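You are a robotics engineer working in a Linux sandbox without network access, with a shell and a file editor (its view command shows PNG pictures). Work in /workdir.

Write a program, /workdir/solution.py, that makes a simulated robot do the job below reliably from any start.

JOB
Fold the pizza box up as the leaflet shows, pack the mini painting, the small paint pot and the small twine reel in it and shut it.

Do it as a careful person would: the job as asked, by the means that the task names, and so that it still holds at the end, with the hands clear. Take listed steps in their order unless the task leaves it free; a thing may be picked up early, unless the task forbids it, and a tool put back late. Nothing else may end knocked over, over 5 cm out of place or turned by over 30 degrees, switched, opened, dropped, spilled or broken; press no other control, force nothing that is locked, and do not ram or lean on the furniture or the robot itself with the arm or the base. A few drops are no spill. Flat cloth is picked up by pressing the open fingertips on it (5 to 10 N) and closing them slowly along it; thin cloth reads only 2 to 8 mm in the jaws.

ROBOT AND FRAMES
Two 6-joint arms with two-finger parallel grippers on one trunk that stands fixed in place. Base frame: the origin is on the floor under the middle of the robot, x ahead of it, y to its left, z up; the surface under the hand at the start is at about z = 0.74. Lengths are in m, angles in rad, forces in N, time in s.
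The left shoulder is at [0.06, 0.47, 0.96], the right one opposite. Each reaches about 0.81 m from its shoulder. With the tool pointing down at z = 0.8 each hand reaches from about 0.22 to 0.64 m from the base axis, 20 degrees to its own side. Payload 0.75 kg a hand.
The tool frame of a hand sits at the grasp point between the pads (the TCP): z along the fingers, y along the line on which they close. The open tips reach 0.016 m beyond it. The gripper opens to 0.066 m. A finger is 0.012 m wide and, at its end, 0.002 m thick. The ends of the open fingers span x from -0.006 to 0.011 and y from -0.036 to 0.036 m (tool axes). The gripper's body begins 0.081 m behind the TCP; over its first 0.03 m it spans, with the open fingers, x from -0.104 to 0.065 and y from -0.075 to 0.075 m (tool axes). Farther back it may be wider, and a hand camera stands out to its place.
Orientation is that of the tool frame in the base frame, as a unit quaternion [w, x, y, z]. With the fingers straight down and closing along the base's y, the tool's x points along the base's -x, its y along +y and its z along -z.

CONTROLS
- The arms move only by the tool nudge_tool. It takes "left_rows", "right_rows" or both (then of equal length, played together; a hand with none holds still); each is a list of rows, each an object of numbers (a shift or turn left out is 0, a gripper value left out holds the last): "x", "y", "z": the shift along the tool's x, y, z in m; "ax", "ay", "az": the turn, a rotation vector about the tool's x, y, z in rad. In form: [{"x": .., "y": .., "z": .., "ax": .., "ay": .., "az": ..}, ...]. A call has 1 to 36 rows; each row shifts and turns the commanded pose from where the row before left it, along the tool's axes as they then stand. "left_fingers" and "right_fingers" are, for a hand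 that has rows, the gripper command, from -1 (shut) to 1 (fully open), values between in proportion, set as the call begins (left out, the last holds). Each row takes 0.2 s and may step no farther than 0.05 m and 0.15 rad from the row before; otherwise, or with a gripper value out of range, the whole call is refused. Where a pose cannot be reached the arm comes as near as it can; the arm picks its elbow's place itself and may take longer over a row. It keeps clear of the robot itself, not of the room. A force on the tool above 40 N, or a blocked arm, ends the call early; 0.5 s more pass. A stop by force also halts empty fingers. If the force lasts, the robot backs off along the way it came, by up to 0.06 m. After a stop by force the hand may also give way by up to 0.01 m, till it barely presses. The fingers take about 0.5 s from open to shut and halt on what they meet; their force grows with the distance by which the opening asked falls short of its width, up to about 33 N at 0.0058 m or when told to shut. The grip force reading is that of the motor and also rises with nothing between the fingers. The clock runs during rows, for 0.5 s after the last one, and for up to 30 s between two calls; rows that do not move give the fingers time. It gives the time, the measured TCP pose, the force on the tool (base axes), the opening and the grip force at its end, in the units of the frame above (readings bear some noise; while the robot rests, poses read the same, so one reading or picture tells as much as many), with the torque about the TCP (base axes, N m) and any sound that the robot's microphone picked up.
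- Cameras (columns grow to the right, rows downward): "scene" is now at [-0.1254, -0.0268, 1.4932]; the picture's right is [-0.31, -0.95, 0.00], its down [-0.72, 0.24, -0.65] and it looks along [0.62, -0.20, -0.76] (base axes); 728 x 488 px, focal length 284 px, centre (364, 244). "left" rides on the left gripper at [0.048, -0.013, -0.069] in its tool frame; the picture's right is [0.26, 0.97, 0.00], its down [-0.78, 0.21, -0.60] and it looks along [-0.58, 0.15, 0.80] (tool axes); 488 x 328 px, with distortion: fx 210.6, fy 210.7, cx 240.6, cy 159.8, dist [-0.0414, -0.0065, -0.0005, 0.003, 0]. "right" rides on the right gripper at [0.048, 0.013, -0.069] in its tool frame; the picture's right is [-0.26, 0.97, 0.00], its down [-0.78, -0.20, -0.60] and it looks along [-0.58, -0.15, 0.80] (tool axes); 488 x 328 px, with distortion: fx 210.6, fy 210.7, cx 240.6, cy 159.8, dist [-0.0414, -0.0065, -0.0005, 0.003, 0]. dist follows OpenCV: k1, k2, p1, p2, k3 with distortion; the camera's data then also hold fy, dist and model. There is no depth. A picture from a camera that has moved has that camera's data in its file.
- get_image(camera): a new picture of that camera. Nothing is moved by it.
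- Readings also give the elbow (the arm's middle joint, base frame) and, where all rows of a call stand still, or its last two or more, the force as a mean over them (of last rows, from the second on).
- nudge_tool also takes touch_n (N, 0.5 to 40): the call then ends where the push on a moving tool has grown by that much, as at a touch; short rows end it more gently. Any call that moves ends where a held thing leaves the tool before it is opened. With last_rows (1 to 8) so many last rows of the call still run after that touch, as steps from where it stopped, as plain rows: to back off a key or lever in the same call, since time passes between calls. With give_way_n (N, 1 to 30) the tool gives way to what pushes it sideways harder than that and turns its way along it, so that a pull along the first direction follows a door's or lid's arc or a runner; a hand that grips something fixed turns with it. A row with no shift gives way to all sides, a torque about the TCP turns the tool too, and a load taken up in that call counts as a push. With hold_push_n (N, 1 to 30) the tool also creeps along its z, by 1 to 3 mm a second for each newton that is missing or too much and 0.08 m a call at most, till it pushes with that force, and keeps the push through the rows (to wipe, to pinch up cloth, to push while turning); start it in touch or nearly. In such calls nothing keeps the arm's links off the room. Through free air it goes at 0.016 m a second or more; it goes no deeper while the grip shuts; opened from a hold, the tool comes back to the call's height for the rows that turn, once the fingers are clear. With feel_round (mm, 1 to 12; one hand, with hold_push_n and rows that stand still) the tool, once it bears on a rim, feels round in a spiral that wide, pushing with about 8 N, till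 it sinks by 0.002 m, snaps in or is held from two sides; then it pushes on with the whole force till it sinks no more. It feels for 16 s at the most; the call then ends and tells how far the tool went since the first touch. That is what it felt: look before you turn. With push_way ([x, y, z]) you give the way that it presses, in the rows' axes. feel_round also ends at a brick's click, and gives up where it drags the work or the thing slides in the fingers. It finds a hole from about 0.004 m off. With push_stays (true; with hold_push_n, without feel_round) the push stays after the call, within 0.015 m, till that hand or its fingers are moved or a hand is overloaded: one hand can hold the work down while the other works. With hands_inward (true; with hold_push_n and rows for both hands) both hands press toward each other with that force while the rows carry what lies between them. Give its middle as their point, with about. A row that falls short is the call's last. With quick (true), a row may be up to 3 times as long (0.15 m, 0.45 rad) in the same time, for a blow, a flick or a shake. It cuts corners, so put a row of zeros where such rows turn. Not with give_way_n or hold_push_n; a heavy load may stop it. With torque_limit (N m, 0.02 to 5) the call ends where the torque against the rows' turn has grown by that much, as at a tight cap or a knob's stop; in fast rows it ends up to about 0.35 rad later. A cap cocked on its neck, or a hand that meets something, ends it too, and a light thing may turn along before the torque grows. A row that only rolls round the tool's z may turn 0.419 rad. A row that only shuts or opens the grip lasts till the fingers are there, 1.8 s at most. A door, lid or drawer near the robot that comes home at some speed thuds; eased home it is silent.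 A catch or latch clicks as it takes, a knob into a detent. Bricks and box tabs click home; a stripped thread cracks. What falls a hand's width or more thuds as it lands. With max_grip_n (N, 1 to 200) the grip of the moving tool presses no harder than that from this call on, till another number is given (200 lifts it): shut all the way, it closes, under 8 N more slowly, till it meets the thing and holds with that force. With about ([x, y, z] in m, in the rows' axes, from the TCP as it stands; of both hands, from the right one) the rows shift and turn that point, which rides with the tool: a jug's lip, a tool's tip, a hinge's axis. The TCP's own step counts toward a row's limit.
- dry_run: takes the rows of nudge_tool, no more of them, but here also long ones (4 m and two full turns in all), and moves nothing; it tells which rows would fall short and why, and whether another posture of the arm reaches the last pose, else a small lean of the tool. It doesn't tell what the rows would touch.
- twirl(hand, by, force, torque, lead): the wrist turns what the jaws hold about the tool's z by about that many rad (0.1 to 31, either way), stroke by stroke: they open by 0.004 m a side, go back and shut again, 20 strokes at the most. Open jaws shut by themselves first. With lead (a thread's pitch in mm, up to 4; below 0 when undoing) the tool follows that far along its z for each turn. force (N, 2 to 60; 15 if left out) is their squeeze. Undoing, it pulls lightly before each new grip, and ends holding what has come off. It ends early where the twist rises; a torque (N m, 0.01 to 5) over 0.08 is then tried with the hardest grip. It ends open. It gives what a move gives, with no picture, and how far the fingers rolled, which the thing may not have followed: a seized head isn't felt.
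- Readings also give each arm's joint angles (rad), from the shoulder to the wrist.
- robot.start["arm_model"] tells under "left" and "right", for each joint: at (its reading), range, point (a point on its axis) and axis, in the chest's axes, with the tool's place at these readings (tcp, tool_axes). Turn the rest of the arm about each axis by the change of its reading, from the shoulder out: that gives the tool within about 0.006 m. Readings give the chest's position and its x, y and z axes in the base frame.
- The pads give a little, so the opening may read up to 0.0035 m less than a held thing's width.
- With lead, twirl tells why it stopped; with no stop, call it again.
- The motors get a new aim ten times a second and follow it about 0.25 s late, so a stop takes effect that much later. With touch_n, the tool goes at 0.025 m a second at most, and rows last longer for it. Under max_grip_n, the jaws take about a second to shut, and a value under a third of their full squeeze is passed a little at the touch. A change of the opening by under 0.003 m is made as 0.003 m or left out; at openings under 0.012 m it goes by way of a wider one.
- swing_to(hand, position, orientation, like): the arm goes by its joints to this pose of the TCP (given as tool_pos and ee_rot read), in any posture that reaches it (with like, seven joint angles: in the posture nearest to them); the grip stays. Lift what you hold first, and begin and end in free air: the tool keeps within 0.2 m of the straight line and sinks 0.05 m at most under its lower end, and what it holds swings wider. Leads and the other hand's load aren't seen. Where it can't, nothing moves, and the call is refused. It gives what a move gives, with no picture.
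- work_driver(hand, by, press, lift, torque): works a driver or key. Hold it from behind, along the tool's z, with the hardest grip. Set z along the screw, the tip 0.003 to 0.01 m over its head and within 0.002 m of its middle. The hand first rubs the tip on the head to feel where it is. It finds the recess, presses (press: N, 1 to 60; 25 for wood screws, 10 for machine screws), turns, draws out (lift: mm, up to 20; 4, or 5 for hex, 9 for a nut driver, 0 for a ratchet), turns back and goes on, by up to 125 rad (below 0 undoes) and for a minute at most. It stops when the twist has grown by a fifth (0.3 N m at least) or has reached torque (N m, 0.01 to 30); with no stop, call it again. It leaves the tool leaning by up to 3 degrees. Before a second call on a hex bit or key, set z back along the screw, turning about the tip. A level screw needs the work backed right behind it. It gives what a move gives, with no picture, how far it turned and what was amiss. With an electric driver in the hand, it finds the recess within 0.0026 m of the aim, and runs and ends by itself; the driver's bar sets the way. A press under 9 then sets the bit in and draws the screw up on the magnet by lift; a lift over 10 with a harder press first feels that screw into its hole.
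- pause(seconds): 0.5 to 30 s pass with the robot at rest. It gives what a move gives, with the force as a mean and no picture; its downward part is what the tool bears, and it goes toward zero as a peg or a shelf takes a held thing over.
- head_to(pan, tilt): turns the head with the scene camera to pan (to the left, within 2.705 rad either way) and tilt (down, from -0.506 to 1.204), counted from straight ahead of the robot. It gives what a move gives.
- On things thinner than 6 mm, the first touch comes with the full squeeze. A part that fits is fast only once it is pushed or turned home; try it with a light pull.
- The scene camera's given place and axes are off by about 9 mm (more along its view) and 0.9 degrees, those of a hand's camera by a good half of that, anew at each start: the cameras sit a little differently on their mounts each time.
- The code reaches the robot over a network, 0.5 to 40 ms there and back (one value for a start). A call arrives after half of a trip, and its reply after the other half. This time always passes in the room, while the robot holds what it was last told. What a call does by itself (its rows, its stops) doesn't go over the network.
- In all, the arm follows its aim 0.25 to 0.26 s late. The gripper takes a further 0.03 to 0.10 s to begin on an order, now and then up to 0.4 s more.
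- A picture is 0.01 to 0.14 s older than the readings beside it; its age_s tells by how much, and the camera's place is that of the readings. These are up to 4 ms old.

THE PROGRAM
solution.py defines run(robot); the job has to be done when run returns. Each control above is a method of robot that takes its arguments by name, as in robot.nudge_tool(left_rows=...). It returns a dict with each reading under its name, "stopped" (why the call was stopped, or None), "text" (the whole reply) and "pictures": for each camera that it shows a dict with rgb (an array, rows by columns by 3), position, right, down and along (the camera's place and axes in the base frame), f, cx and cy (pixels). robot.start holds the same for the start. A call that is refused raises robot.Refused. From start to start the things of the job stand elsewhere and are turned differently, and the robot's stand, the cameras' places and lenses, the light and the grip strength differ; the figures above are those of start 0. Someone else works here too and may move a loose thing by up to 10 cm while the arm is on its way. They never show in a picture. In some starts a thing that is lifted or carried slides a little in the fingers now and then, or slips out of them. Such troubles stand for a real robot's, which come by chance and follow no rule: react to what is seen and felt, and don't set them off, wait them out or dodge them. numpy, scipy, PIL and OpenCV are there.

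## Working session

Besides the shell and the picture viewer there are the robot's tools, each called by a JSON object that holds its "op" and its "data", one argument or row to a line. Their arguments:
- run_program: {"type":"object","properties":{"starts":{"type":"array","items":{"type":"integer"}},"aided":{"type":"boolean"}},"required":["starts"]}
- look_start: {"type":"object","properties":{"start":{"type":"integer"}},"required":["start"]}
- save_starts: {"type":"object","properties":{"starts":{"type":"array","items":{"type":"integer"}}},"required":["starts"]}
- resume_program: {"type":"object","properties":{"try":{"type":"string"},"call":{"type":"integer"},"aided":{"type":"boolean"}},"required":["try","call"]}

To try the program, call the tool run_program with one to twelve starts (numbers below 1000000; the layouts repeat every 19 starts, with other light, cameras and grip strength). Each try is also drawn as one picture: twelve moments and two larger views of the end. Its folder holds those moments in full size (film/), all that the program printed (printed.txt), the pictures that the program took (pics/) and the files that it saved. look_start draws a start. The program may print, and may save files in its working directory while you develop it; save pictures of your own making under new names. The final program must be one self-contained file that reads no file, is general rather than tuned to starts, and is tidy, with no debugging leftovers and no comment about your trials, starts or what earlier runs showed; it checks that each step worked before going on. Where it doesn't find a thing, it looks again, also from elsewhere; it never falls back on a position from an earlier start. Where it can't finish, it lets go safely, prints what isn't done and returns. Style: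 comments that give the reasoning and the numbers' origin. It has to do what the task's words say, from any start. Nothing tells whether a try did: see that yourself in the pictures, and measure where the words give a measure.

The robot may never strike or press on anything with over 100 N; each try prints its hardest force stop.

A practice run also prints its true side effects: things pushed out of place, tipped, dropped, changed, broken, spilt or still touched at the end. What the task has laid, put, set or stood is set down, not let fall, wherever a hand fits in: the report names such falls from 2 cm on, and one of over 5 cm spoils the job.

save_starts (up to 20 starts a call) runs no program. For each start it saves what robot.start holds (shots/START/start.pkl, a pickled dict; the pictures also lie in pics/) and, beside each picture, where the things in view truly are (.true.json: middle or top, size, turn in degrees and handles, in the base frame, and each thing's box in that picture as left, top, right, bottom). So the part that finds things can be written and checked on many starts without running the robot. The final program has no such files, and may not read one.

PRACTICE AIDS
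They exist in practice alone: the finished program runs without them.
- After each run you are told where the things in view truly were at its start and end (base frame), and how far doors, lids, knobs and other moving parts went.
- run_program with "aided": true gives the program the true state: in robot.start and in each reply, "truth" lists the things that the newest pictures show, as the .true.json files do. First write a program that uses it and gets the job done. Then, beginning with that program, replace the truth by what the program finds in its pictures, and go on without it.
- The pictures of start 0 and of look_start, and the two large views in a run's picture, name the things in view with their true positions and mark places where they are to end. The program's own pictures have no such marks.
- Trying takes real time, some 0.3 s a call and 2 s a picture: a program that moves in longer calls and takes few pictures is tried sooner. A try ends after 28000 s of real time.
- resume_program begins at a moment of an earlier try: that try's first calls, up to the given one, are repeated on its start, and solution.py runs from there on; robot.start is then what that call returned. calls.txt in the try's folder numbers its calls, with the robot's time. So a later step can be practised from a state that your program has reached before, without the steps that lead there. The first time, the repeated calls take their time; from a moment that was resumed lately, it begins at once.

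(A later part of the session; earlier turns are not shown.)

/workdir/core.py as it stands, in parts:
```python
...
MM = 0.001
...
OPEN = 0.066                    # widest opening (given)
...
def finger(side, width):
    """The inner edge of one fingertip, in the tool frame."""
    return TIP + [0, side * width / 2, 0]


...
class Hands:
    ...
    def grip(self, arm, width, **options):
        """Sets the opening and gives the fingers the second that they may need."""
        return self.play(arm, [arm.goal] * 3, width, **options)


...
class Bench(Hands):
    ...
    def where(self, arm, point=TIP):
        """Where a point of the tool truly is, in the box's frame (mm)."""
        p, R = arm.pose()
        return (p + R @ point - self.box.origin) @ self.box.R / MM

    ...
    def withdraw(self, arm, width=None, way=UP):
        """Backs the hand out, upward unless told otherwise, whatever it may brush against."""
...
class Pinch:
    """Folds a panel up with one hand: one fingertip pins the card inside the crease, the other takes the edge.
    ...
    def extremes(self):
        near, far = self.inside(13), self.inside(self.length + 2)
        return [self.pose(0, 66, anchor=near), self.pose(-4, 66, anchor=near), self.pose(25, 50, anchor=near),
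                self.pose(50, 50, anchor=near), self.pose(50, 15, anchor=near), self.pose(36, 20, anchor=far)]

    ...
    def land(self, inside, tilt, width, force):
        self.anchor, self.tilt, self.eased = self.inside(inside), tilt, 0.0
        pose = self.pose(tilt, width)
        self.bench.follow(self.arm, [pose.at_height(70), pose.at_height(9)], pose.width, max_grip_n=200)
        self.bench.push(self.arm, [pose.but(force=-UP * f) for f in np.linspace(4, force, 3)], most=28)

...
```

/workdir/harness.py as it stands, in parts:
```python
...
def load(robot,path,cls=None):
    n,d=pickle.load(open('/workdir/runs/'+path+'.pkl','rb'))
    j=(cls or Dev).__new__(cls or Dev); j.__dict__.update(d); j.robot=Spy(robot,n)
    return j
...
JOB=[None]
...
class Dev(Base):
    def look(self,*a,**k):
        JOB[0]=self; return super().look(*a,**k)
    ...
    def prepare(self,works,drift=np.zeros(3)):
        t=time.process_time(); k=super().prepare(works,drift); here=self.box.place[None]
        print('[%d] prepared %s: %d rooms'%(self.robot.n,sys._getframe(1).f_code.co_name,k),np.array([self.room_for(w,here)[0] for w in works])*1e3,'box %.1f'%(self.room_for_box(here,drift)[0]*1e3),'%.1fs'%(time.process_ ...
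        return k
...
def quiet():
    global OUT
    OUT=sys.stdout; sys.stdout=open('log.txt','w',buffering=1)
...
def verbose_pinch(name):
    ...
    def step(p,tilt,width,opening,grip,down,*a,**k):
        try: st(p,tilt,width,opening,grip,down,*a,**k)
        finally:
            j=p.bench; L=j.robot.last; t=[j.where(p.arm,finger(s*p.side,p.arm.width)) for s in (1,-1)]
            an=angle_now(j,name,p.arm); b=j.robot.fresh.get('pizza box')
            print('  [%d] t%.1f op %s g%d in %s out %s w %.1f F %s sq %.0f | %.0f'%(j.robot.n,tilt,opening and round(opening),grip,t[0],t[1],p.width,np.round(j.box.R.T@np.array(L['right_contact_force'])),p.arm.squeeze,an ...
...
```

{"op": "resume_program", "data": {
  "try": "068_start12",
  "call": 37,
  "aided": true
}}

```text
start 12: the program ran to its end; ended at 158 s after 72 calls; force stops 0; side effects: none; picture: runs/072_start12/film.png
truly, at the start (base frame, m): pizza box middle [0.368, -0.109, 0.741], turned 165.0 degrees; mini painting middle [0.455, 0.193, 0.752], turned -92.0 degrees; pizza box inside top [0.367, -0.11, 0.743], turned 165.0 degrees; small paint pot middle [0.365, 0.197, 0.754], turned -92.0 degrees; small twine reel middle [0.288, 0.199, 0.754], turned -92.0 degrees; pizza box right side middle [0.256, -0.079, 0.741], turned to 0.0 degrees (shut 90.0, open 0.0); pizza box right front ear middle [0.287, 0.039, 0.741], turned to -0.0 degrees (shut 90.0, open 0.0); pizza box front wall middle [0.399, 0.008, 0.741], turned to -0.0 degrees (shut 90.0, open 0.0); pizza box right back ear middle [0.226, -0.196, 0.741], turned to 0.0 degrees (shut 90.0, open 0.0); pizza box wall top middle [0.406, 0.034, 0.741], turned to -0.0 degrees (shut 90.0, open 0.0); pizza box inner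 wall middle [0.412, 0.06, 0.741], turned to 0.0 degrees (shut 90.0, open 0.0); pizza box back wall middle [0.337, -0.226, 0.741], turned to -0.0 degrees (shut 90.0, open 0.0); pizza box left side middle [0.48, -0.138, 0.741], turned to 0.0 degrees (shut 90.0, open 0.0); pizza box left front ear middle [0.511, -0.02, 0.741], turned to -0.0 degrees (shut 90.0, open 0.0); pizza box left back ear middle [0.449, -0.255, 0.741], turned to 0.0 degrees (shut 90.0, open 0.0); kit tray middle [0.375, 0.196, 0.745], turned -92.0 degrees
truly, at the end (base frame, m): pizza box middle [0.351, -0.106, 0.742], turned 162.0 degrees; mini painting middle [0.455, 0.193, 0.752], turned -92.0 degrees; pizza box inside top [0.351, -0.108, 0.743], turned 162.0 degrees; small paint pot middle [0.365, 0.197, 0.754], turned -92.0 degrees; small twine reel middle [0.288, 0.199, 0.754], turned -92.0 degrees; pizza box left lid wing middle [0.378, -0.367, 0.742], turned to 0.2 degrees (shut 90.0, open 0.0); pizza box lid middle [0.278, -0.331, 0.741], turned to 0.0 degrees (shut 90.0, open 0.0); pizza box left back ear middle [0.424, -0.257, 0.742], turned to 0.1 degrees (shut 90.0, open 0.0); pizza box lid flap middle [0.244, -0.437, 0.742], turned to 0.7 degrees (shut 90.0, open 0.0); pizza box back wall middle [0.314, -0.221, 0.742], turned to -0.0 degrees (shut 90.0, open 0.0); pizza box right lid wing middle [0.177, -0.301, 0.742], turned to 0.4 degrees (shut 90.0, open 0.0); pizza box left side middle [0.461, -0.142, 0.742], turned to 0.2 degrees (shut 90.0, open 0.0); pizza box right back ear middle [0.204, -0.185, 0.742], turned to 0.1 degrees (shut 90.0, open 0.0); pizza box right side middle [0.241, -0.071, 0.742], turned to 0.0 degrees (shut 90.0, open 0.0); yellow t-shirt middle [0.515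, 0.455, 0.762], its own corners (two of the hem, then the upper outer ends) [[0.566, 0.478, 0.743], [0.511, 0.449, 0.742], [0.483, 0.517, 0.741], [0.559, 0.34, 0.741]], the middle of its top edge [0.47, 0.42, 0.742], 22% lying open; box leaflet middle [0.643, -0.112, 0.873], turned -87.0 degrees
truly, parts that move: pizza box right side turns from 90 (shut) to 0 (open) degrees: 0 at the start, 0 to 0 on the way, 0 at the end; pizza box right front ear turns from 90 (shut) to 0 (open) degrees: -0 at the start, -0 to -0 on the way, -0 at the end; pizza box front wall turns from 90 (shut) to 0 (open) degrees: -0 at the start, -0 to -0 on the way, -0 at the end; pizza box right back ear turns from 90 (shut) to 0 (open) degrees: 0 at the start, 0 to 0.1 on the way, 0.1 at the end; pizza box wall top turns from 90 (shut) to 0 (open) degrees: -0 at the start, -0 to -0 on the way, -0 at the end; pizza box inner wall turns from 90 (shut) to 0 (open) degrees: 0 at the start, 0 to 0 on the way, 0 at the end; pizza box back wall turns from 90 (shut) to 0 (open) degrees: -0 at the start, -0.3 to -0 on the way, -0 at the end; pizza box left side turns from 90 (shut) to 0 (open) degrees: 0 at the start, 0 to 0.2 on the way, 0.2 at the end
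```

```bash
cd /workdir && cat $(ls -d runs/* | tail -1)/log.txt | cut -c1-170 | grep -v "look .  |"
```

```text
[41] prepared run: 0 rooms [5.5 5. ] box 20.6 0.5s
landed [  71.1 -250.3    3.1] [ 132.7 -250.6    0.2] G 18 in 6 ease 0.45
  [45] t-2.2 op 50 g9 in [  73.2 -250.3    3.1] out [ 128.4 -250.5    1.8] w 55.2 F [ 4.  2. 18.] sq 10 | 1 [0.368, -0.109]
  [47] t-2.2 op 46 g18 in [  73.1 -250.8    3.1] out [ 126.9 -250.8    0.8] w 53.9 F [ 1. -3. 26.] sq 16 | 0 [0.368, -0.109]
  [49] t0.0 op None g18 in [  70.9 -250.8    3. ] out [ 124.5 -251.     2.5] w 53.6 F [12.  4. 14.] sq 16 | 3 [0.366, -0.109]
  [51] t3.0 op None g18 in [  69.1 -251.1    3.2] out [ 122.3 -251.4    5.4] w 53.3 F [10.  1. 15.] sq 16 | 7 [0.365, -0.109]
  [53] t8.0 op None g18 in [  66.4 -251.6    3.2] out [ 119.  -252.     9.5] w 53.0 F [10.  3. 16.] sq 15 | 12 [0.363, -0.108]
  [55] t16.0 op None g18 in [  67.1 -251.8    3.2] out [ 112.6 -251.7   15.4] w 47.1 F [ 2.  1. 24.] sq 0 | 0 [0.363, -0.109]
[58] look r fW=0 | at [ 359. -105.  -15.] err [-0.   0.2  0.2] play 3 share 0.99 0.6s
[62] prepared run: 0 rooms [6.1 5.7] box 25.2 0.4s
landed [  71.6 -251.2    3.5] [ 133.2 -251.7    0.5] G 18 in 0 ease 0
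  [66] t-2.9 op 50 g9 in [  75.2 -251.4    2.9] out [ 127.9 -251.7    1.2] w 52.7 F [ 4.  2. 18.] sq 8 | 1 [0.361, -0.108]
  [68] t-2.9 op 46 g18 in [  75.3 -251.4    2.7] out [ 127.9 -251.9    0.5] w 52.7 F [-9. -5. 30.] sq 16 | 0 [0.361, -0.108]
  [70] t0.0 op None g18 in [  75.4 -251.3    3. ] out [ 128.1 -251.7    3. ] w 52.7 F [ 2.  3. 18.] sq 16 | 4 [0.361, -0.108]
  [72] t3.0 op None g18 in [  75.2 -251.2    3.3] out [ 127.5 -251.6    6.1] w 52.4 F [ 4.  3. 17.] sq 16 | 8 [0.361, -0.108]
  [74] t8.0 op None g18 in [  77.4 -251.7    3.2] out [ 123.5 -251.9    9.4] w 46.5 F [ 5.  5. 16.] sq 0 | 0 [0.361, -0.108]
[77] look r fW=1 | at [ 355. -104.  -16.] err [ 0.3 -0.3 -0.5] play 3 share 0.98 0.6s
[78] prepared run: 0 rooms [6.6 6.2] box 27.3 0.1s
landed [  70.9 -251.2    3.5] [ 131.6 -251.9    0.1] G 12 in 0 ease 0
  [82] t-3.2 op 50 g9 in [  76.2 -251.4    2.8] out [ 128.6 -251.8    0.6] w 52.4 F [ 4.  1. 18.] sq 1 | 0 [0.358, -0.107]
  [84] t-3.2 op 46 g12 in [  79.6 -251.4    2.5] out [ 128.  -251.7    0. ] w 48.4 F [-7. -5. 31.] sq 9 | 0 [0.358, -0.107]
  [86] t0.0 op None g12 in [  79.5 -251.2    2.9] out [ 127.5 -251.6    3.5] w 48.0 F [ 6.  4. 14.] sq 8 | 5 [0.358, -0.107]
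  [88] t3.0 op None g12 in [  79.6 -251.     3. ] out [ 127.5 -251.3    5.8] w 48.0 F [ 8.  5. 13.] sq 8 | 8 [0.358, -0.107]
  [90] t8.0 op None g12 in [  78.6 -251.8    3.1] out [ 123.1 -252.2    9.5] w 45.0 F [ 6.  3. 10.] sq 0 | 0 [0.357, -0.108]
[93] look r fW=1 | at [ 351. -104.  -17.] err [ 0.6  0.  -0.7] play 3 share 0.99 0.6s
[94] prepared run: 0 rooms [7.3 6.9] box 28.9 0.1s
landed [  70.7 -251.1    3.4] [ 131.7 -252.     0.1] G 9 in 0 ease 0
  [98] t-3.1 op 50 g9 in [  76.4 -251.1    2.9] out [ 128.5 -251.8    0.6] w 52.1 F [ 5.  2. 15.] sq 3 | 0 [0.354, -0.107]
  [100] t-3.1 op 46 g9 in [  76.6 -251.2    2.7] out [ 128.4 -251.9    0.3] w 51.8 F [-10.  -4.  31.] sq 10 | 0 [0.354, -0.107]
  [102] t0.0 op None g9 in [  76.4 -251.     2.8] out [ 128.2 -251.6    2.7] w 51.8 F [ 2.  2. 16.] sq 9 | 4 [0.354, -0.107]
  [104] t3.0 op None g9 in [  76.6 -250.9    3.1] out [ 128.  -251.6    5.7] w 51.5 F [ 5.  5. 16.] sq 8 | 8 [0.354, -0.107]
  [106] t8.0 op None g9 in [  76.9 -250.9    3.2] out [ 122.  -251.3    9.5] w 45.6 F [ 4.  4. 17.] sq 0 | 0 [0.354, -0.107]
[109] look r fW=1 | at [ 349. -104.  -18.] err [ 0.5 -0.7 -0.3] play 2 share 0.99 0.6s
```

```bash
cd /workdir && cat > solution.py <<'EOF'
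import sys; sys.path.insert(0,'/workdir')
from harness import *
def lift3(self,G,inward,ease,rate,T=30,inside=18,down=25):
    reach = self.length
    width = inside + reach
    self.land(inside, -3.6, width + 4.5, down)
    inner, outer = (self.bench.where(self.arm, finger(s * self.side, self.arm.width)) for s in (1, -1))
    tilt = np.degrees((outer[2] - inner[2]) / self.width) + ease
    print('landed',inner,outer,'G',G,'in',inward,'ease',ease,'rate',rate)
    self.step(tilt, width, width - 8, 9, down, 0, rows=3)
    self.anchor[:2] = self.bench.where(self.arm, finger(self.side, self.arm.width + 4 * MM))[:2]
    self.step(tilt, self.width-1, width - 16, G, down, inward, rows=3)
    self.step(T, self.width-2, None, G, down, inward, rate)
def run(robot):
    quiet(); j=load(robot,'068_start12/ck_cal'); JOB[0]=j
    name='far wing'; verbose_pinch(name)
    for p in ((12,2,0.45,6),(18,6,0.45,6),(18,6,0.45,1),(25,6,0.45,3)):
        pinches = [Pinch(j, name, side) for side in (1, -1)]
        pinch = pinches[j.prepare([[(j.right, q.extremes())] for q in pinches], -0.015 * pinches[0].out)]; pinch.name=name
        if j.box[name]>3: break
        with contextlib.suppress(Stopped): lift3(pinch,*p)
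        j.withdraw(j.right,OPEN); j.look(j.right, [{name: a} for a in range(0, 118, 3)])
EOF
```

```text
(no output)
```

{"op": "resume_program", "data": {
  "try": "068_start12",
  "call": 37,
  "aided": true
}}

```text
start 12: the program ran to its end; ended at 151 s after 51 calls; force stops 1, the hardest at 47 N; side effects: none; picture: runs/073_start12/film.png
truly, at the start (base frame, m): pizza box middle [0.368, -0.109, 0.741], turned 165.0 degrees; mini painting middle [0.455, 0.193, 0.752], turned -92.0 degrees; pizza box inside top [0.367, -0.11, 0.743], turned 165.0 degrees; small paint pot middle [0.365, 0.197, 0.754], turned -92.0 degrees; small twine reel middle [0.288, 0.199, 0.754], turned -92.0 degrees; pizza box right side middle [0.256, -0.079, 0.741], turned to 0.0 degrees (shut 90.0, open 0.0); pizza box right front ear middle [0.287, 0.039, 0.741], turned to -0.0 degrees (shut 90.0, open 0.0); pizza box front wall middle [0.399, 0.008, 0.741], turned to -0.0 degrees (shut 90.0, open 0.0); pizza box right back ear middle [0.226, -0.196, 0.741], turned to 0.0 degrees (shut 90.0, open 0.0); pizza box wall top middle [0.406, 0.034, 0.741], turned to -0.0 degrees (shut 90.0, open 0.0); pizza box inner wall middle [0.412, 0.06, 0.741], turned to 0.0 degrees (shut 90.0, open 0.0); pizza box back wall middle [0.337, -0.226, 0.741], turned to -0.0 degrees (shut 90.0, open 0.0); pizza box left side middle [0.48, -0.138, 0.741], turned to 0.0 degrees (shut 90.0, open 0.0); pizza box left front ear middle [0.511, -0.02, 0.741], turned to -0.0 degrees (shut 90.0, open 0.0); pizza box left back ear middle [0.449, -0.255, 0.741], turned to 0.0 degrees (shut 90.0, open 0.0); kit tray middle [0.375, 0.196, 0.745], turned -92.0 degrees
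truly, at the end (base frame, m): pizza box middle [0.356, -0.109, 0.742], turned 164.0 degrees; mini painting middle [0.455, 0.193, 0.752], turned -92.0 degrees; pizza box inside top [0.356, -0.11, 0.743], turned 164.0 degrees; small paint pot middle [0.365, 0.197, 0.754], turned -92.0 degrees; small twine reel middle [0.288, 0.199, 0.754], turned -92.0 degrees; pizza box left lid wing middle [0.394, -0.368, 0.742], turned to 3.0 degrees (shut 90.0, open 0.0); pizza box lid middle [0.293, -0.336, 0.741], turned to 0.1 degrees (shut 90.0, open 0.0); pizza box left back ear middle [0.435, -0.255, 0.742], turned to 0.0 degrees (shut 90.0, open 0.0); pizza box lid flap middle [0.263, -0.443, 0.742], turned to 0.4 degrees (shut 90.0, open 0.0); pizza box back wall middle [0.324, -0.225, 0.742], turned to -0.1 degrees (shut 90.0, open 0.0); pizza box right lid wing middle [0.19, -0.311, 0.742], turned to 0.3 degrees (shut 90.0, open 0.0); pizza box left side middle [0.468, -0.14, 0.742], turned to 0.1 degrees (shut 90.0, open 0.0); pizza box right back ear middle [0.213, -0.193, 0.742], turned to 0.0 degrees (shut 90.0, open 0.0); pizza box right side middle [0.245, -0.077, 0.742], turned to 0.1 degrees (shut 90.0, open 0.0); box leaflet middle [0.643, -0.112, 0.873], turned -87.0 degrees; yellow t-shirt middle [0.515, 0.455, 0.762], its own corners (two of the hem, then the upper outer ends) [[0.566, 0.478, 0.743], [0.511, 0.449, 0.742], [0.483, 0.517, 0.741], [0.559, 0.34, 0.741]], the middle of its top edge [0.47, 0.42, 0.742], 22% lying open
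truly, parts that move: pizza box right side turns from 90 (shut) to 0 (open) degrees: 0 at the start, 0 to 0.1 on the way, 0.1 at the end; pizza box right front ear turns from 90 (shut) to 0 (open) degrees: -0 at the start, -0 to -0 on the way, -0 at the end; pizza box front wall turns from 90 (shut) to 0 (open) degrees: -0 at the start, -0 to -0 on the way, -0 at the end; pizza box right back ear turns from 90 (shut) to 0 (open) degrees: 0 at the start, 0 to 0 on the way, 0 at the end; pizza box wall top turns from 90 (shut) to 0 (open) degrees: -0 at the start, -0 to -0 on the way, -0 at the end; pizza box inner wall turns from 90 (shut) to 0 (open) degrees: 0 at the start, 0 to 0 on the way, 0 at the end; pizza box back wall turns from 90 (shut) to 0 (open) degrees: -0 at the start, -0.2 to -0 on the way, -0.1 at the end; pizza box left side turns from 90 (shut) to 0 (open) degrees: 0 at the start, 0 to 0.1 on the way, 0.1 at the end
```

```bash
cd /workdir && cat $(ls -d runs/* | tail -1)/log.txt | cut -c1-170 | grep -v "look .  |"
```

```text
[41] prepared run: 0 rooms [5.5 5. ] box 20.6 0.5s
landed [  71.1 -250.3    3.1] [ 132.7 -250.6    0.2] G 12 in 2 ease 0.45 rate 6
  [45] t-2.2 op 50 g9 in [  73.2 -250.3    3.1] out [ 128.4 -250.5    1.8] w 55.2 F [ 4.  2. 18.] sq 10 | 1 [0.368, -0.109]
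  [47] t-2.2 op 42 g12 in [  73.3 -250.4    3. ] out [ 128.5 -250.6    1.1] w 55.2 F [-5. -3. 29.] sq 10 | 0 [0.368, -0.109]
  [49] t30.0 op None g12 in [  72.  -249.7    3.9] out [ 109.7 -250.3   24. ] w 42.8 F [8. 1. 9.] sq 0 | 0 [0.368, -0.11]
[52] look r fW=1 | at [ 363. -106.  -14.] err [ 0.6  0.1 -0.2] play 3 share 0.98 0.6s
[56] prepared run: 0 rooms [5.6 5.2] box 23.1 0.5s
landed [  70.6 -251.8    3.4] [ 131.9 -252.2    0.1] G 18 in 6 ease 0.45 rate 6
  [60] t-2.6 op 50 g9 in [  74.9 -251.8    2.8] out [ 127.6 -252.1    1.1] w 52.7 F [ 3.  1. 18.] sq 7 | 1 [0.365, -0.109]
  [62] t-2.6 op 42 g18 in [  74.6 -251.8    2.9] out [ 127.  -252.1    0.7] w 52.4 F [ 2. -1. 26.] sq 16 | 0 [0.364, -0.109]
  [64] t30.0 op None g18 in [  70.1 -252.9    3.2] out [ 107.  -253.1   22.9] w 41.8 F [-4. -8. 30.] sq 0 | 0 [0.362, -0.109]
   [65] STOPPED stopped in row 2 (right hand): the force on the tool passed its limit at 47 N (the readings are from after the stop); the commanded pose is now the me @ w
[68] look r fW=2 | at [ 360. -107.  -15.] err [-0.2 -0.7  0.1] play 3 share 0.99 0.6s
[73] prepared run: 0 rooms [5.9 5.5] box 24.5 0.4s
landed [  70.6 -250.7    3.8] [ 131.9 -251.2    0.4] G 18 in 6 ease 0.45 rate 1
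  [77] t-2.7 op 50 g9 in [  75.4 -250.7    3. ] out [ 127.5 -251.     1.3] w 52.1 F [ 4.  1. 20.] sq 7 | 1 [0.362, -0.11]
  [79] t-2.7 op 42 g18 in [  74.9 -250.7    3.1] out [ 126.6 -250.9    0.7] w 51.8 F [ 1. -3. 27.] sq 16 | 0 [0.361, -0.11]
  [81] t30.0 op None g18 in [  70.  -251.     3.4] out [ 106.4 -250.9   22.7] w 41.2 F [-2. -9. 27.] sq 0 | 3 [0.357, -0.109]
[84] look r fW=4 | at [ 355. -106.  -15.] err [0.7 0.2 0. ] play 3 share 0.99 0.5s
[88] prepared run: 0 rooms [6.1 5.7] box 28.8 0.4s
```

```bash
cd /workdir && cat > solution.py <<'EOF'
import sys; sys.path.insert(0,'/workdir')
from harness import *
def lift3(self,G,inward,rate,down=27):
    reach = self.length
    inside=61-reach
    width = inside + reach
    self.land(inside, -3.6, width + 4.5, down)
    inner, outer = (self.bench.where(self.arm, finger(s * self.side, self.arm.width)) for s in (1, -1))
    tilt = np.degrees((outer[2] - inner[2]) / self.width) + 0.3
    print('landed',inner,outer,'G',G,'in',inward,'rate',rate)
    self.step(tilt, width, width - 8, 9, down, 3, rows=3)
    self.anchor[:2] = self.bench.where(self.arm, finger(self.side, self.arm.width + 4 * MM))[:2]
    self.step(tilt, self.width-1, width - 16, G, down, inward, rows=3)
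    for T in (6,14,24):
        self.step(T, self.width-0.5, None, G, down, inward, rate)
        if self.arm.squeeze<3: break
def run(robot):
    quiet(); j=load(robot,'068_start12/ck_cal'); JOB[0]=j
    verbose_pinch(None)
    for name,p in (('far wing',(24,6,1)),('far side',(21,5,1)),('flap',(21,5,1))):
        pinches = [Pinch(j, name, side) for side in (1, -1)]
        pinch = pinches[j.prepare([[(j.right, q.extremes())] for q in pinches], -0.015 * pinches[0].out)]; pinch.name=name
        with contextlib.suppress(Stopped): lift3(pinch,*p)
        j.grip(j.right,OPEN); j.withdraw(j.right,OPEN); j.look(j.right, [{name: a} for a in range(0, 118, 3)])
EOF
sed -i 's/an=angle_now(j,name,p.arm)/an=angle_now(j,name or p.name,p.arm)/' harness.py
```

```text
(no output)
```

{"op": "resume_program", "data": {
  "try": "068_start12",
  "call": 37,
  "aided": true
}}

```text
start 12: the program crashed; ended at 135 s after 35 calls; force stops 1, the hardest at 40 N; side effects: none; picture: runs/074_start12/film.png
truly, at the start (base frame, m): pizza box middle [0.368, -0.109, 0.741], turned 165.0 degrees; mini painting middle [0.455, 0.193, 0.752], turned -92.0 degrees; pizza box inside top [0.367, -0.11, 0.743], turned 165.0 degrees; small paint pot middle [0.365, 0.197, 0.754], turned -92.0 degrees; small twine reel middle [0.288, 0.199, 0.754], turned -92.0 degrees; pizza box right side middle [0.256, -0.079, 0.741], turned to 0.0 degrees (shut 90.0, open 0.0); pizza box right front ear middle [0.287, 0.039, 0.741], turned to -0.0 degrees (shut 90.0, open 0.0); pizza box front wall middle [0.399, 0.008, 0.741], turned to -0.0 degrees (shut 90.0, open 0.0); pizza box right back ear middle [0.226, -0.196, 0.741], turned to 0.0 degrees (shut 90.0, open 0.0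); pizza box wall top middle [0.406, 0.034, 0.741], turned to -0.0 degrees (shut 90.0, open 0.0); pizza box inner wall middle [0.412, 0.06, 0.741], turned to 0.0 degrees (shut 90.0, open 0.0); pizza box back wall middle [0.337, -0.226, 0.741], turned to -0.0 degrees (shut 90.0, open 0.0); pizza box left side middle [0.48, -0.138, 0.741], turned to 0.0 degrees (shut 90.0, open 0.0); pizza box left front ear middle [0.511, -0.02, 0.741], turned to -0.0 degrees (shut 90.0, open 0.0); pizza box left back ear middle [0.449, -0.255, 0.741], turned to 0.0 degrees (shut 90.0, open 0.0); kit tray middle [0.375, 0.196, 0.745], turned -92.0 degrees
truly, at the end (base frame, m): pizza box middle [0.343, -0.103, 0.741], turned 164.0 degrees; mini painting middle [0.455, 0.193, 0.752], turned -92.0 degrees; pizza box inside top [0.343, -0.105, 0.743], turned 164.0 degrees; small paint pot middle [0.365, 0.197, 0.754], turned -92.0 degrees; small twine reel middle [0.288, 0.199, 0.754], turned -92.0 degrees; pizza box left side middle [0.454, -0.135, 0.745], turned to 7.6 degrees (shut 90.0, open 0.0); pizza box left back ear middle [0.42, -0.251, 0.745], turned to 0.3 degrees (shut 90.0, open 0.0); pizza box left front ear middle [0.488, -0.018, 0.745], turned to 0.3 degrees (shut 90.0, open 0.0); pizza box front wall middle [0.377, 0.013, 0.742], turned to 0.5 degrees (shut 90.0, open 0.0); pizza box back wall middle [0.309, -0.219, 0.742], turned to 0.1 degrees (shut 90.0, open 0.0); pizza box wall top middle [0.384, 0.039, 0.742], turned to -0.0 degrees (shut 90.0, open 0.0); box leaflet middle [0.643, -0.112, 0.873], turned -87.0 degrees; pizza box inner wall middle [0.392, 0.065, 0.742], turned to -0.0 degrees (shut 90.0, open 0.0); pizza box right side middle [0.232, -0.071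, 0.742], turned to 0.1 degrees (shut 90.0, open 0.0); pizza box left lid wing middle [0.378, -0.363, 0.742], turned to 0.4 degrees (shut 90.0, open 0.0); pizza box right front ear middle [0.266, 0.047, 0.742], turned to 0.2 degrees (shut 90.0, open 0.0)
truly, parts that move: pizza box right side turns from 90 (shut) to 0 (open) degrees: 0 at the start, 0 to 0.1 on the way, 0.1 at the end; pizza box right front ear turns from 90 (shut) to 0 (open) degrees: -0 at the start, -0 to 0.2 on the way, 0.2 at the end; pizza box front wall turns from 90 (shut) to 0 (open) degrees: -0 at the start, -0 to 0.5 on the way, 0.5 at the end; pizza box right back ear turns from 90 (shut) to 0 (open) degrees: 0 at the start, 0 to 0.2 on the way, 0.2 at the end; pizza box wall top turns from 90 (shut) to 0 (open) degrees: -0 at the start, -0 to -0 on the way, -0 at the end; pizza box inner wall turns from 90 (shut) to 0 (open) degrees: 0 at the start, 0 to 0 on the way, -0 at the end; pizza box back wall turns from 90 (shut) to 0 (open) degrees: -0 at the start, -0.2 to 0.2 on the way, 0.1 at the end; pizza box left side turns from 90 (shut) to 0 (open) degrees: 0 at the start, 0 to 27.5 on the way, 7.6 at the end
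Traceback (most recent call last):
  File "solution.py", line 24, in run
    j.grip(j.right,OPEN); j.withdraw(j.right,OPEN); j.look(j.right, [{name: a} for a in range(0, 118, 3)])
    ~~~~~~^^^^^^^^^^^^^^
  File "/workdir/core.py", line 500, in grip
    return self.play(arm, [arm.goal] * 3, width, **options)
           ~~~~~~~~~^^^^^^^^^^^^^^^^^^^^^^^^^^^^^^^^^^^^^^^
  File "/workdir/core.py", line 1112, in play
    return super().play(arm, postures, width, **options)
           ~~~~~~~~~~~~^^^^^^^^^^^^^^^^^^^^^^^^^^^^^^^^^
  File "/workdir/core.py", line 488, in play
    raise Stopped(reply["stopped"])
core.Stopped: stopped in row 2 (right hand): the force on the tool passed its limit at 40 N (the readings are from after the stop); the commanded pose is now the measured one
```

```bash
cd /workdir && cat $(ls -d runs/* | tail -1)/log.txt | cut -c1-170 | grep -v "look .  |"
```

```text
[41] prepared run: 0 rooms [5.5 5. ] box 20.5 0.5s
landed [  68.2 -251.3    3.4] [ 132.9 -251.8    0.2] G 24 in 6 rate 1
  [45] t-2.5 op 53 g9 in [  72.4 -251.4    3.3] out [ 127.5 -251.7    1.8] w 55.2 F [10.  2. 16.] sq 6 | 1 [0.368, -0.109]
  [47] t-2.5 op 45 g24 in [  75.2 -251.8    3. ] out [ 122.8 -251.9    1.1] w 47.7 F [-0. -3. 30.] sq 9 | 0 [0.366, -0.108]
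  [49] t6.0 op None g24 in [  66.6 -252.9    3. ] out [ 113.8 -253.2    7.3] w 47.4 F [11.  3. 18.] sq 8 | 10 [0.358, -0.107]
  [51] t14.0 op None g24 in [  66.7 -253.     3.3] out [ 109.3 -253.2   13.1] w 43.7 F [ 6.  4. 24.] sq 0 | 0 [0.358, -0.107]
[55] look r fW=1 | at [ 354. -102.  -15.] err [-0.1 -0.5  0.1] play 2 share 0.99 0.6s
[59] prepared run: 0 rooms [18.9 -5.8] box 29.4 0.3s
landed [80.3 -1.7  3.2] [144.7  -1.9  -0.1] G 21 in 5 rate 1
  [63] t-2.6 op 53 g9 in [83.3 -1.7  2.8] out [140.6  -1.8   0.9] w 57.3 F [10.  8. 19.] sq 6 | 1 [0.357, -0.106]
  [65] t-2.6 op 45 g21 in [87.1 -2.8  2.7] out [135.5  -2.6   0.9] w 48.4 F [ 5. -1. 18.] sq 12 | 2 [0.352, -0.105]
  [67] t6.0 op None g21 in [82.3 -4.2  3.1] out [130.   -4.6   7.9] w 48.0 F [12.  9. 19.] sq 9 | 10 [0.347, -0.104]
  [69] t14.0 op None g21 in [81.4 -4.4  3. ] out [127.7  -4.9  14.2] w 47.7 F [12.  8. 20.] sq 7 | 17 [0.347, -0.104]
  [71] t24.0 op None g21 in [80.9 -4.7  3.3] out [124.4  -5.   22.2] w 47.4 F [ 9.  4. 23.] sq 6 | 28 [0.346, -0.104]
   [72] STOPPED stopped in row 2 (right hand): the force on the tool passed its limit at 40 N (the readings are from after the stop); the commanded pose is now the me @ 
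```

```bash
cd /workdir && grep -H "^fW\|^nW\|^P d\|miss " runs/*/printed.txt | cut -c1-140 | head -50; grep -B12 -m1 "^fW d" $(grep -l "^fW d" runs/*/printed.txt | head -1) | cut -c1-150
```

```text
runs/041_start12/printed.txt:  miss 4.2 at t -2.6
runs/045_start12/printed.txt:  miss 4.5 at t -2.6
runs/046_start12/printed.txt:  miss 3.9 at t -2.6
runs/053_start12/printed.txt:  miss -6.8 at t -2.6
runs/053_start12/printed.txt:fW d 18 rest 0.3 [ 384. -121.   -2.]
runs/053_start12/printed.txt:fW d 18 rest 0.3 [ 384. -121.   -2.]
runs/053_start12/printed.txt:fW d 18 rest 0.3 [ 384. -121.   -2.]
runs/053_start12/printed.txt:fW d 18 rest 0.2 [ 384. -121.   -2.]
runs/053_start12/printed.txt:fW d 18 rest 0.0 [ 384. -121.   -2.]
runs/053_start12/printed.txt:  miss -6.8 at t -2.6
runs/053_start12/printed.txt:  miss -5.0 at t -3.3
runs/053_start12/printed.txt:  miss -6.8 at t -4.0
runs/053_start12/printed.txt:fW d 18 rest -0.0 [ 384. -121.   -2.]
runs/053_start12/printed.txt:fW d 18 rest -0.0 [ 384. -121.   -2.]
runs/053_start12/printed.txt:  miss -6.8 at t -2.6
runs/053_start12/printed.txt:fW d 18 rest -0.0 [ 384. -121.   -2.]
runs/053_start12/printed.txt:fW rest fW=-0 [ 384. -121.   -2.]
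runs/053_start12/printed.txt:  miss -7.5 at t -2.6
runs/053_start12/printed.txt:  miss -7.5 at t -3.3
runs/053_start12/printed.txt:  miss -7.2 at t -4.0
runs/053_start12/printed.txt:  miss -7.2 at t -4.7
runs/053_start12/printed.txt:nW d 18 rest 0.2 [ 384. -121.   -2.]
runs/053_start12/printed.txt:nW d 18 rest 0.2 [ 384. -121.   -2.]
runs/053_start12/printed.txt:  miss -6.5 at t -2.6
runs/053_start12/printed.txt:  miss -7.5 at t -3.3
runs/053_start12/printed.txt:  miss -7.2 at t -4.0
runs/053_start12/printed.txt:  miss -7.2 at t -4.7
runs/053_start12/printed.txt:nW d 18 rest 0.2 [ 384. -121.   -2.]
runs/053_start12/printed.txt:  miss -6.8 at t -2.6
runs/053_start12/printed.txt:nW d 18 rest 0.2 [ 384. -121.   -2.]
runs/053_start12/printed.txt:  miss -7.2 at t -2.6
runs/053_start12/printed.txt:  miss -6.5 at t -3.3
runs/053_start12/printed.txt:  miss -6.8 at t -4.0
runs/053_start12/printed.txt:  miss -6.8 at t -4.7
runs/053_start12/printed.txt:  miss -6.8 at t -5.4
runs/054_start12/printed.txt:fW d 18 rest 0.2 [ 382. -121.   -2.]
runs/054_start12/printed.txt:fW d 18 rest 0.3 [ 381. -120.   -2.]
runs/054_start12/printed.txt:fW d 18 rest 0.5 [ 378. -119.   -3.]
runs/054_start12/printed.txt:fW d 18 rest 2.1 [ 376. -119.   -3.]
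runs/054_start12/printed.txt:fW d 18 rest 2.6 [ 373. -119.   -3.]
runs/054_start12/printed.txt:fW rest fW=2 [ 403. -126.    1.]
runs/054_start12/printed.txt:nW d 18 rest 0.7 [ 403. -126.    1.]
runs/054_start12/printed.txt:  miss -6.8 at t -2.6
runs/054_start12/printed.txt:nW d 18 rest 0.7 [ 403. -126.    1.]
runs/054_start12/printed.txt:nW d 18 rest 0.7 [ 403. -126.    1.]
runs/054_start12/printed.txt:  miss -6.5 at t -2.6
runs/054_start12/printed.txt:nW d 18 rest 0.7 [ 403. -126.    1.]
runs/054_start12/printed.txt:nW d 18 rest 0.7 [ 403. -126.    1.]
runs/054_start12/printed.txt:nW rest nW=1 [ 403. -128.    0.]
runs/054_start12/printed.txt:P d 18 rest 1.4 [ 403. -128.    0.]
[ 384.  -121.    -1.7]
  miss -6.8 at t -2.6
fW d 18 rest 0.3 [ 384. -121.   -2.]
```

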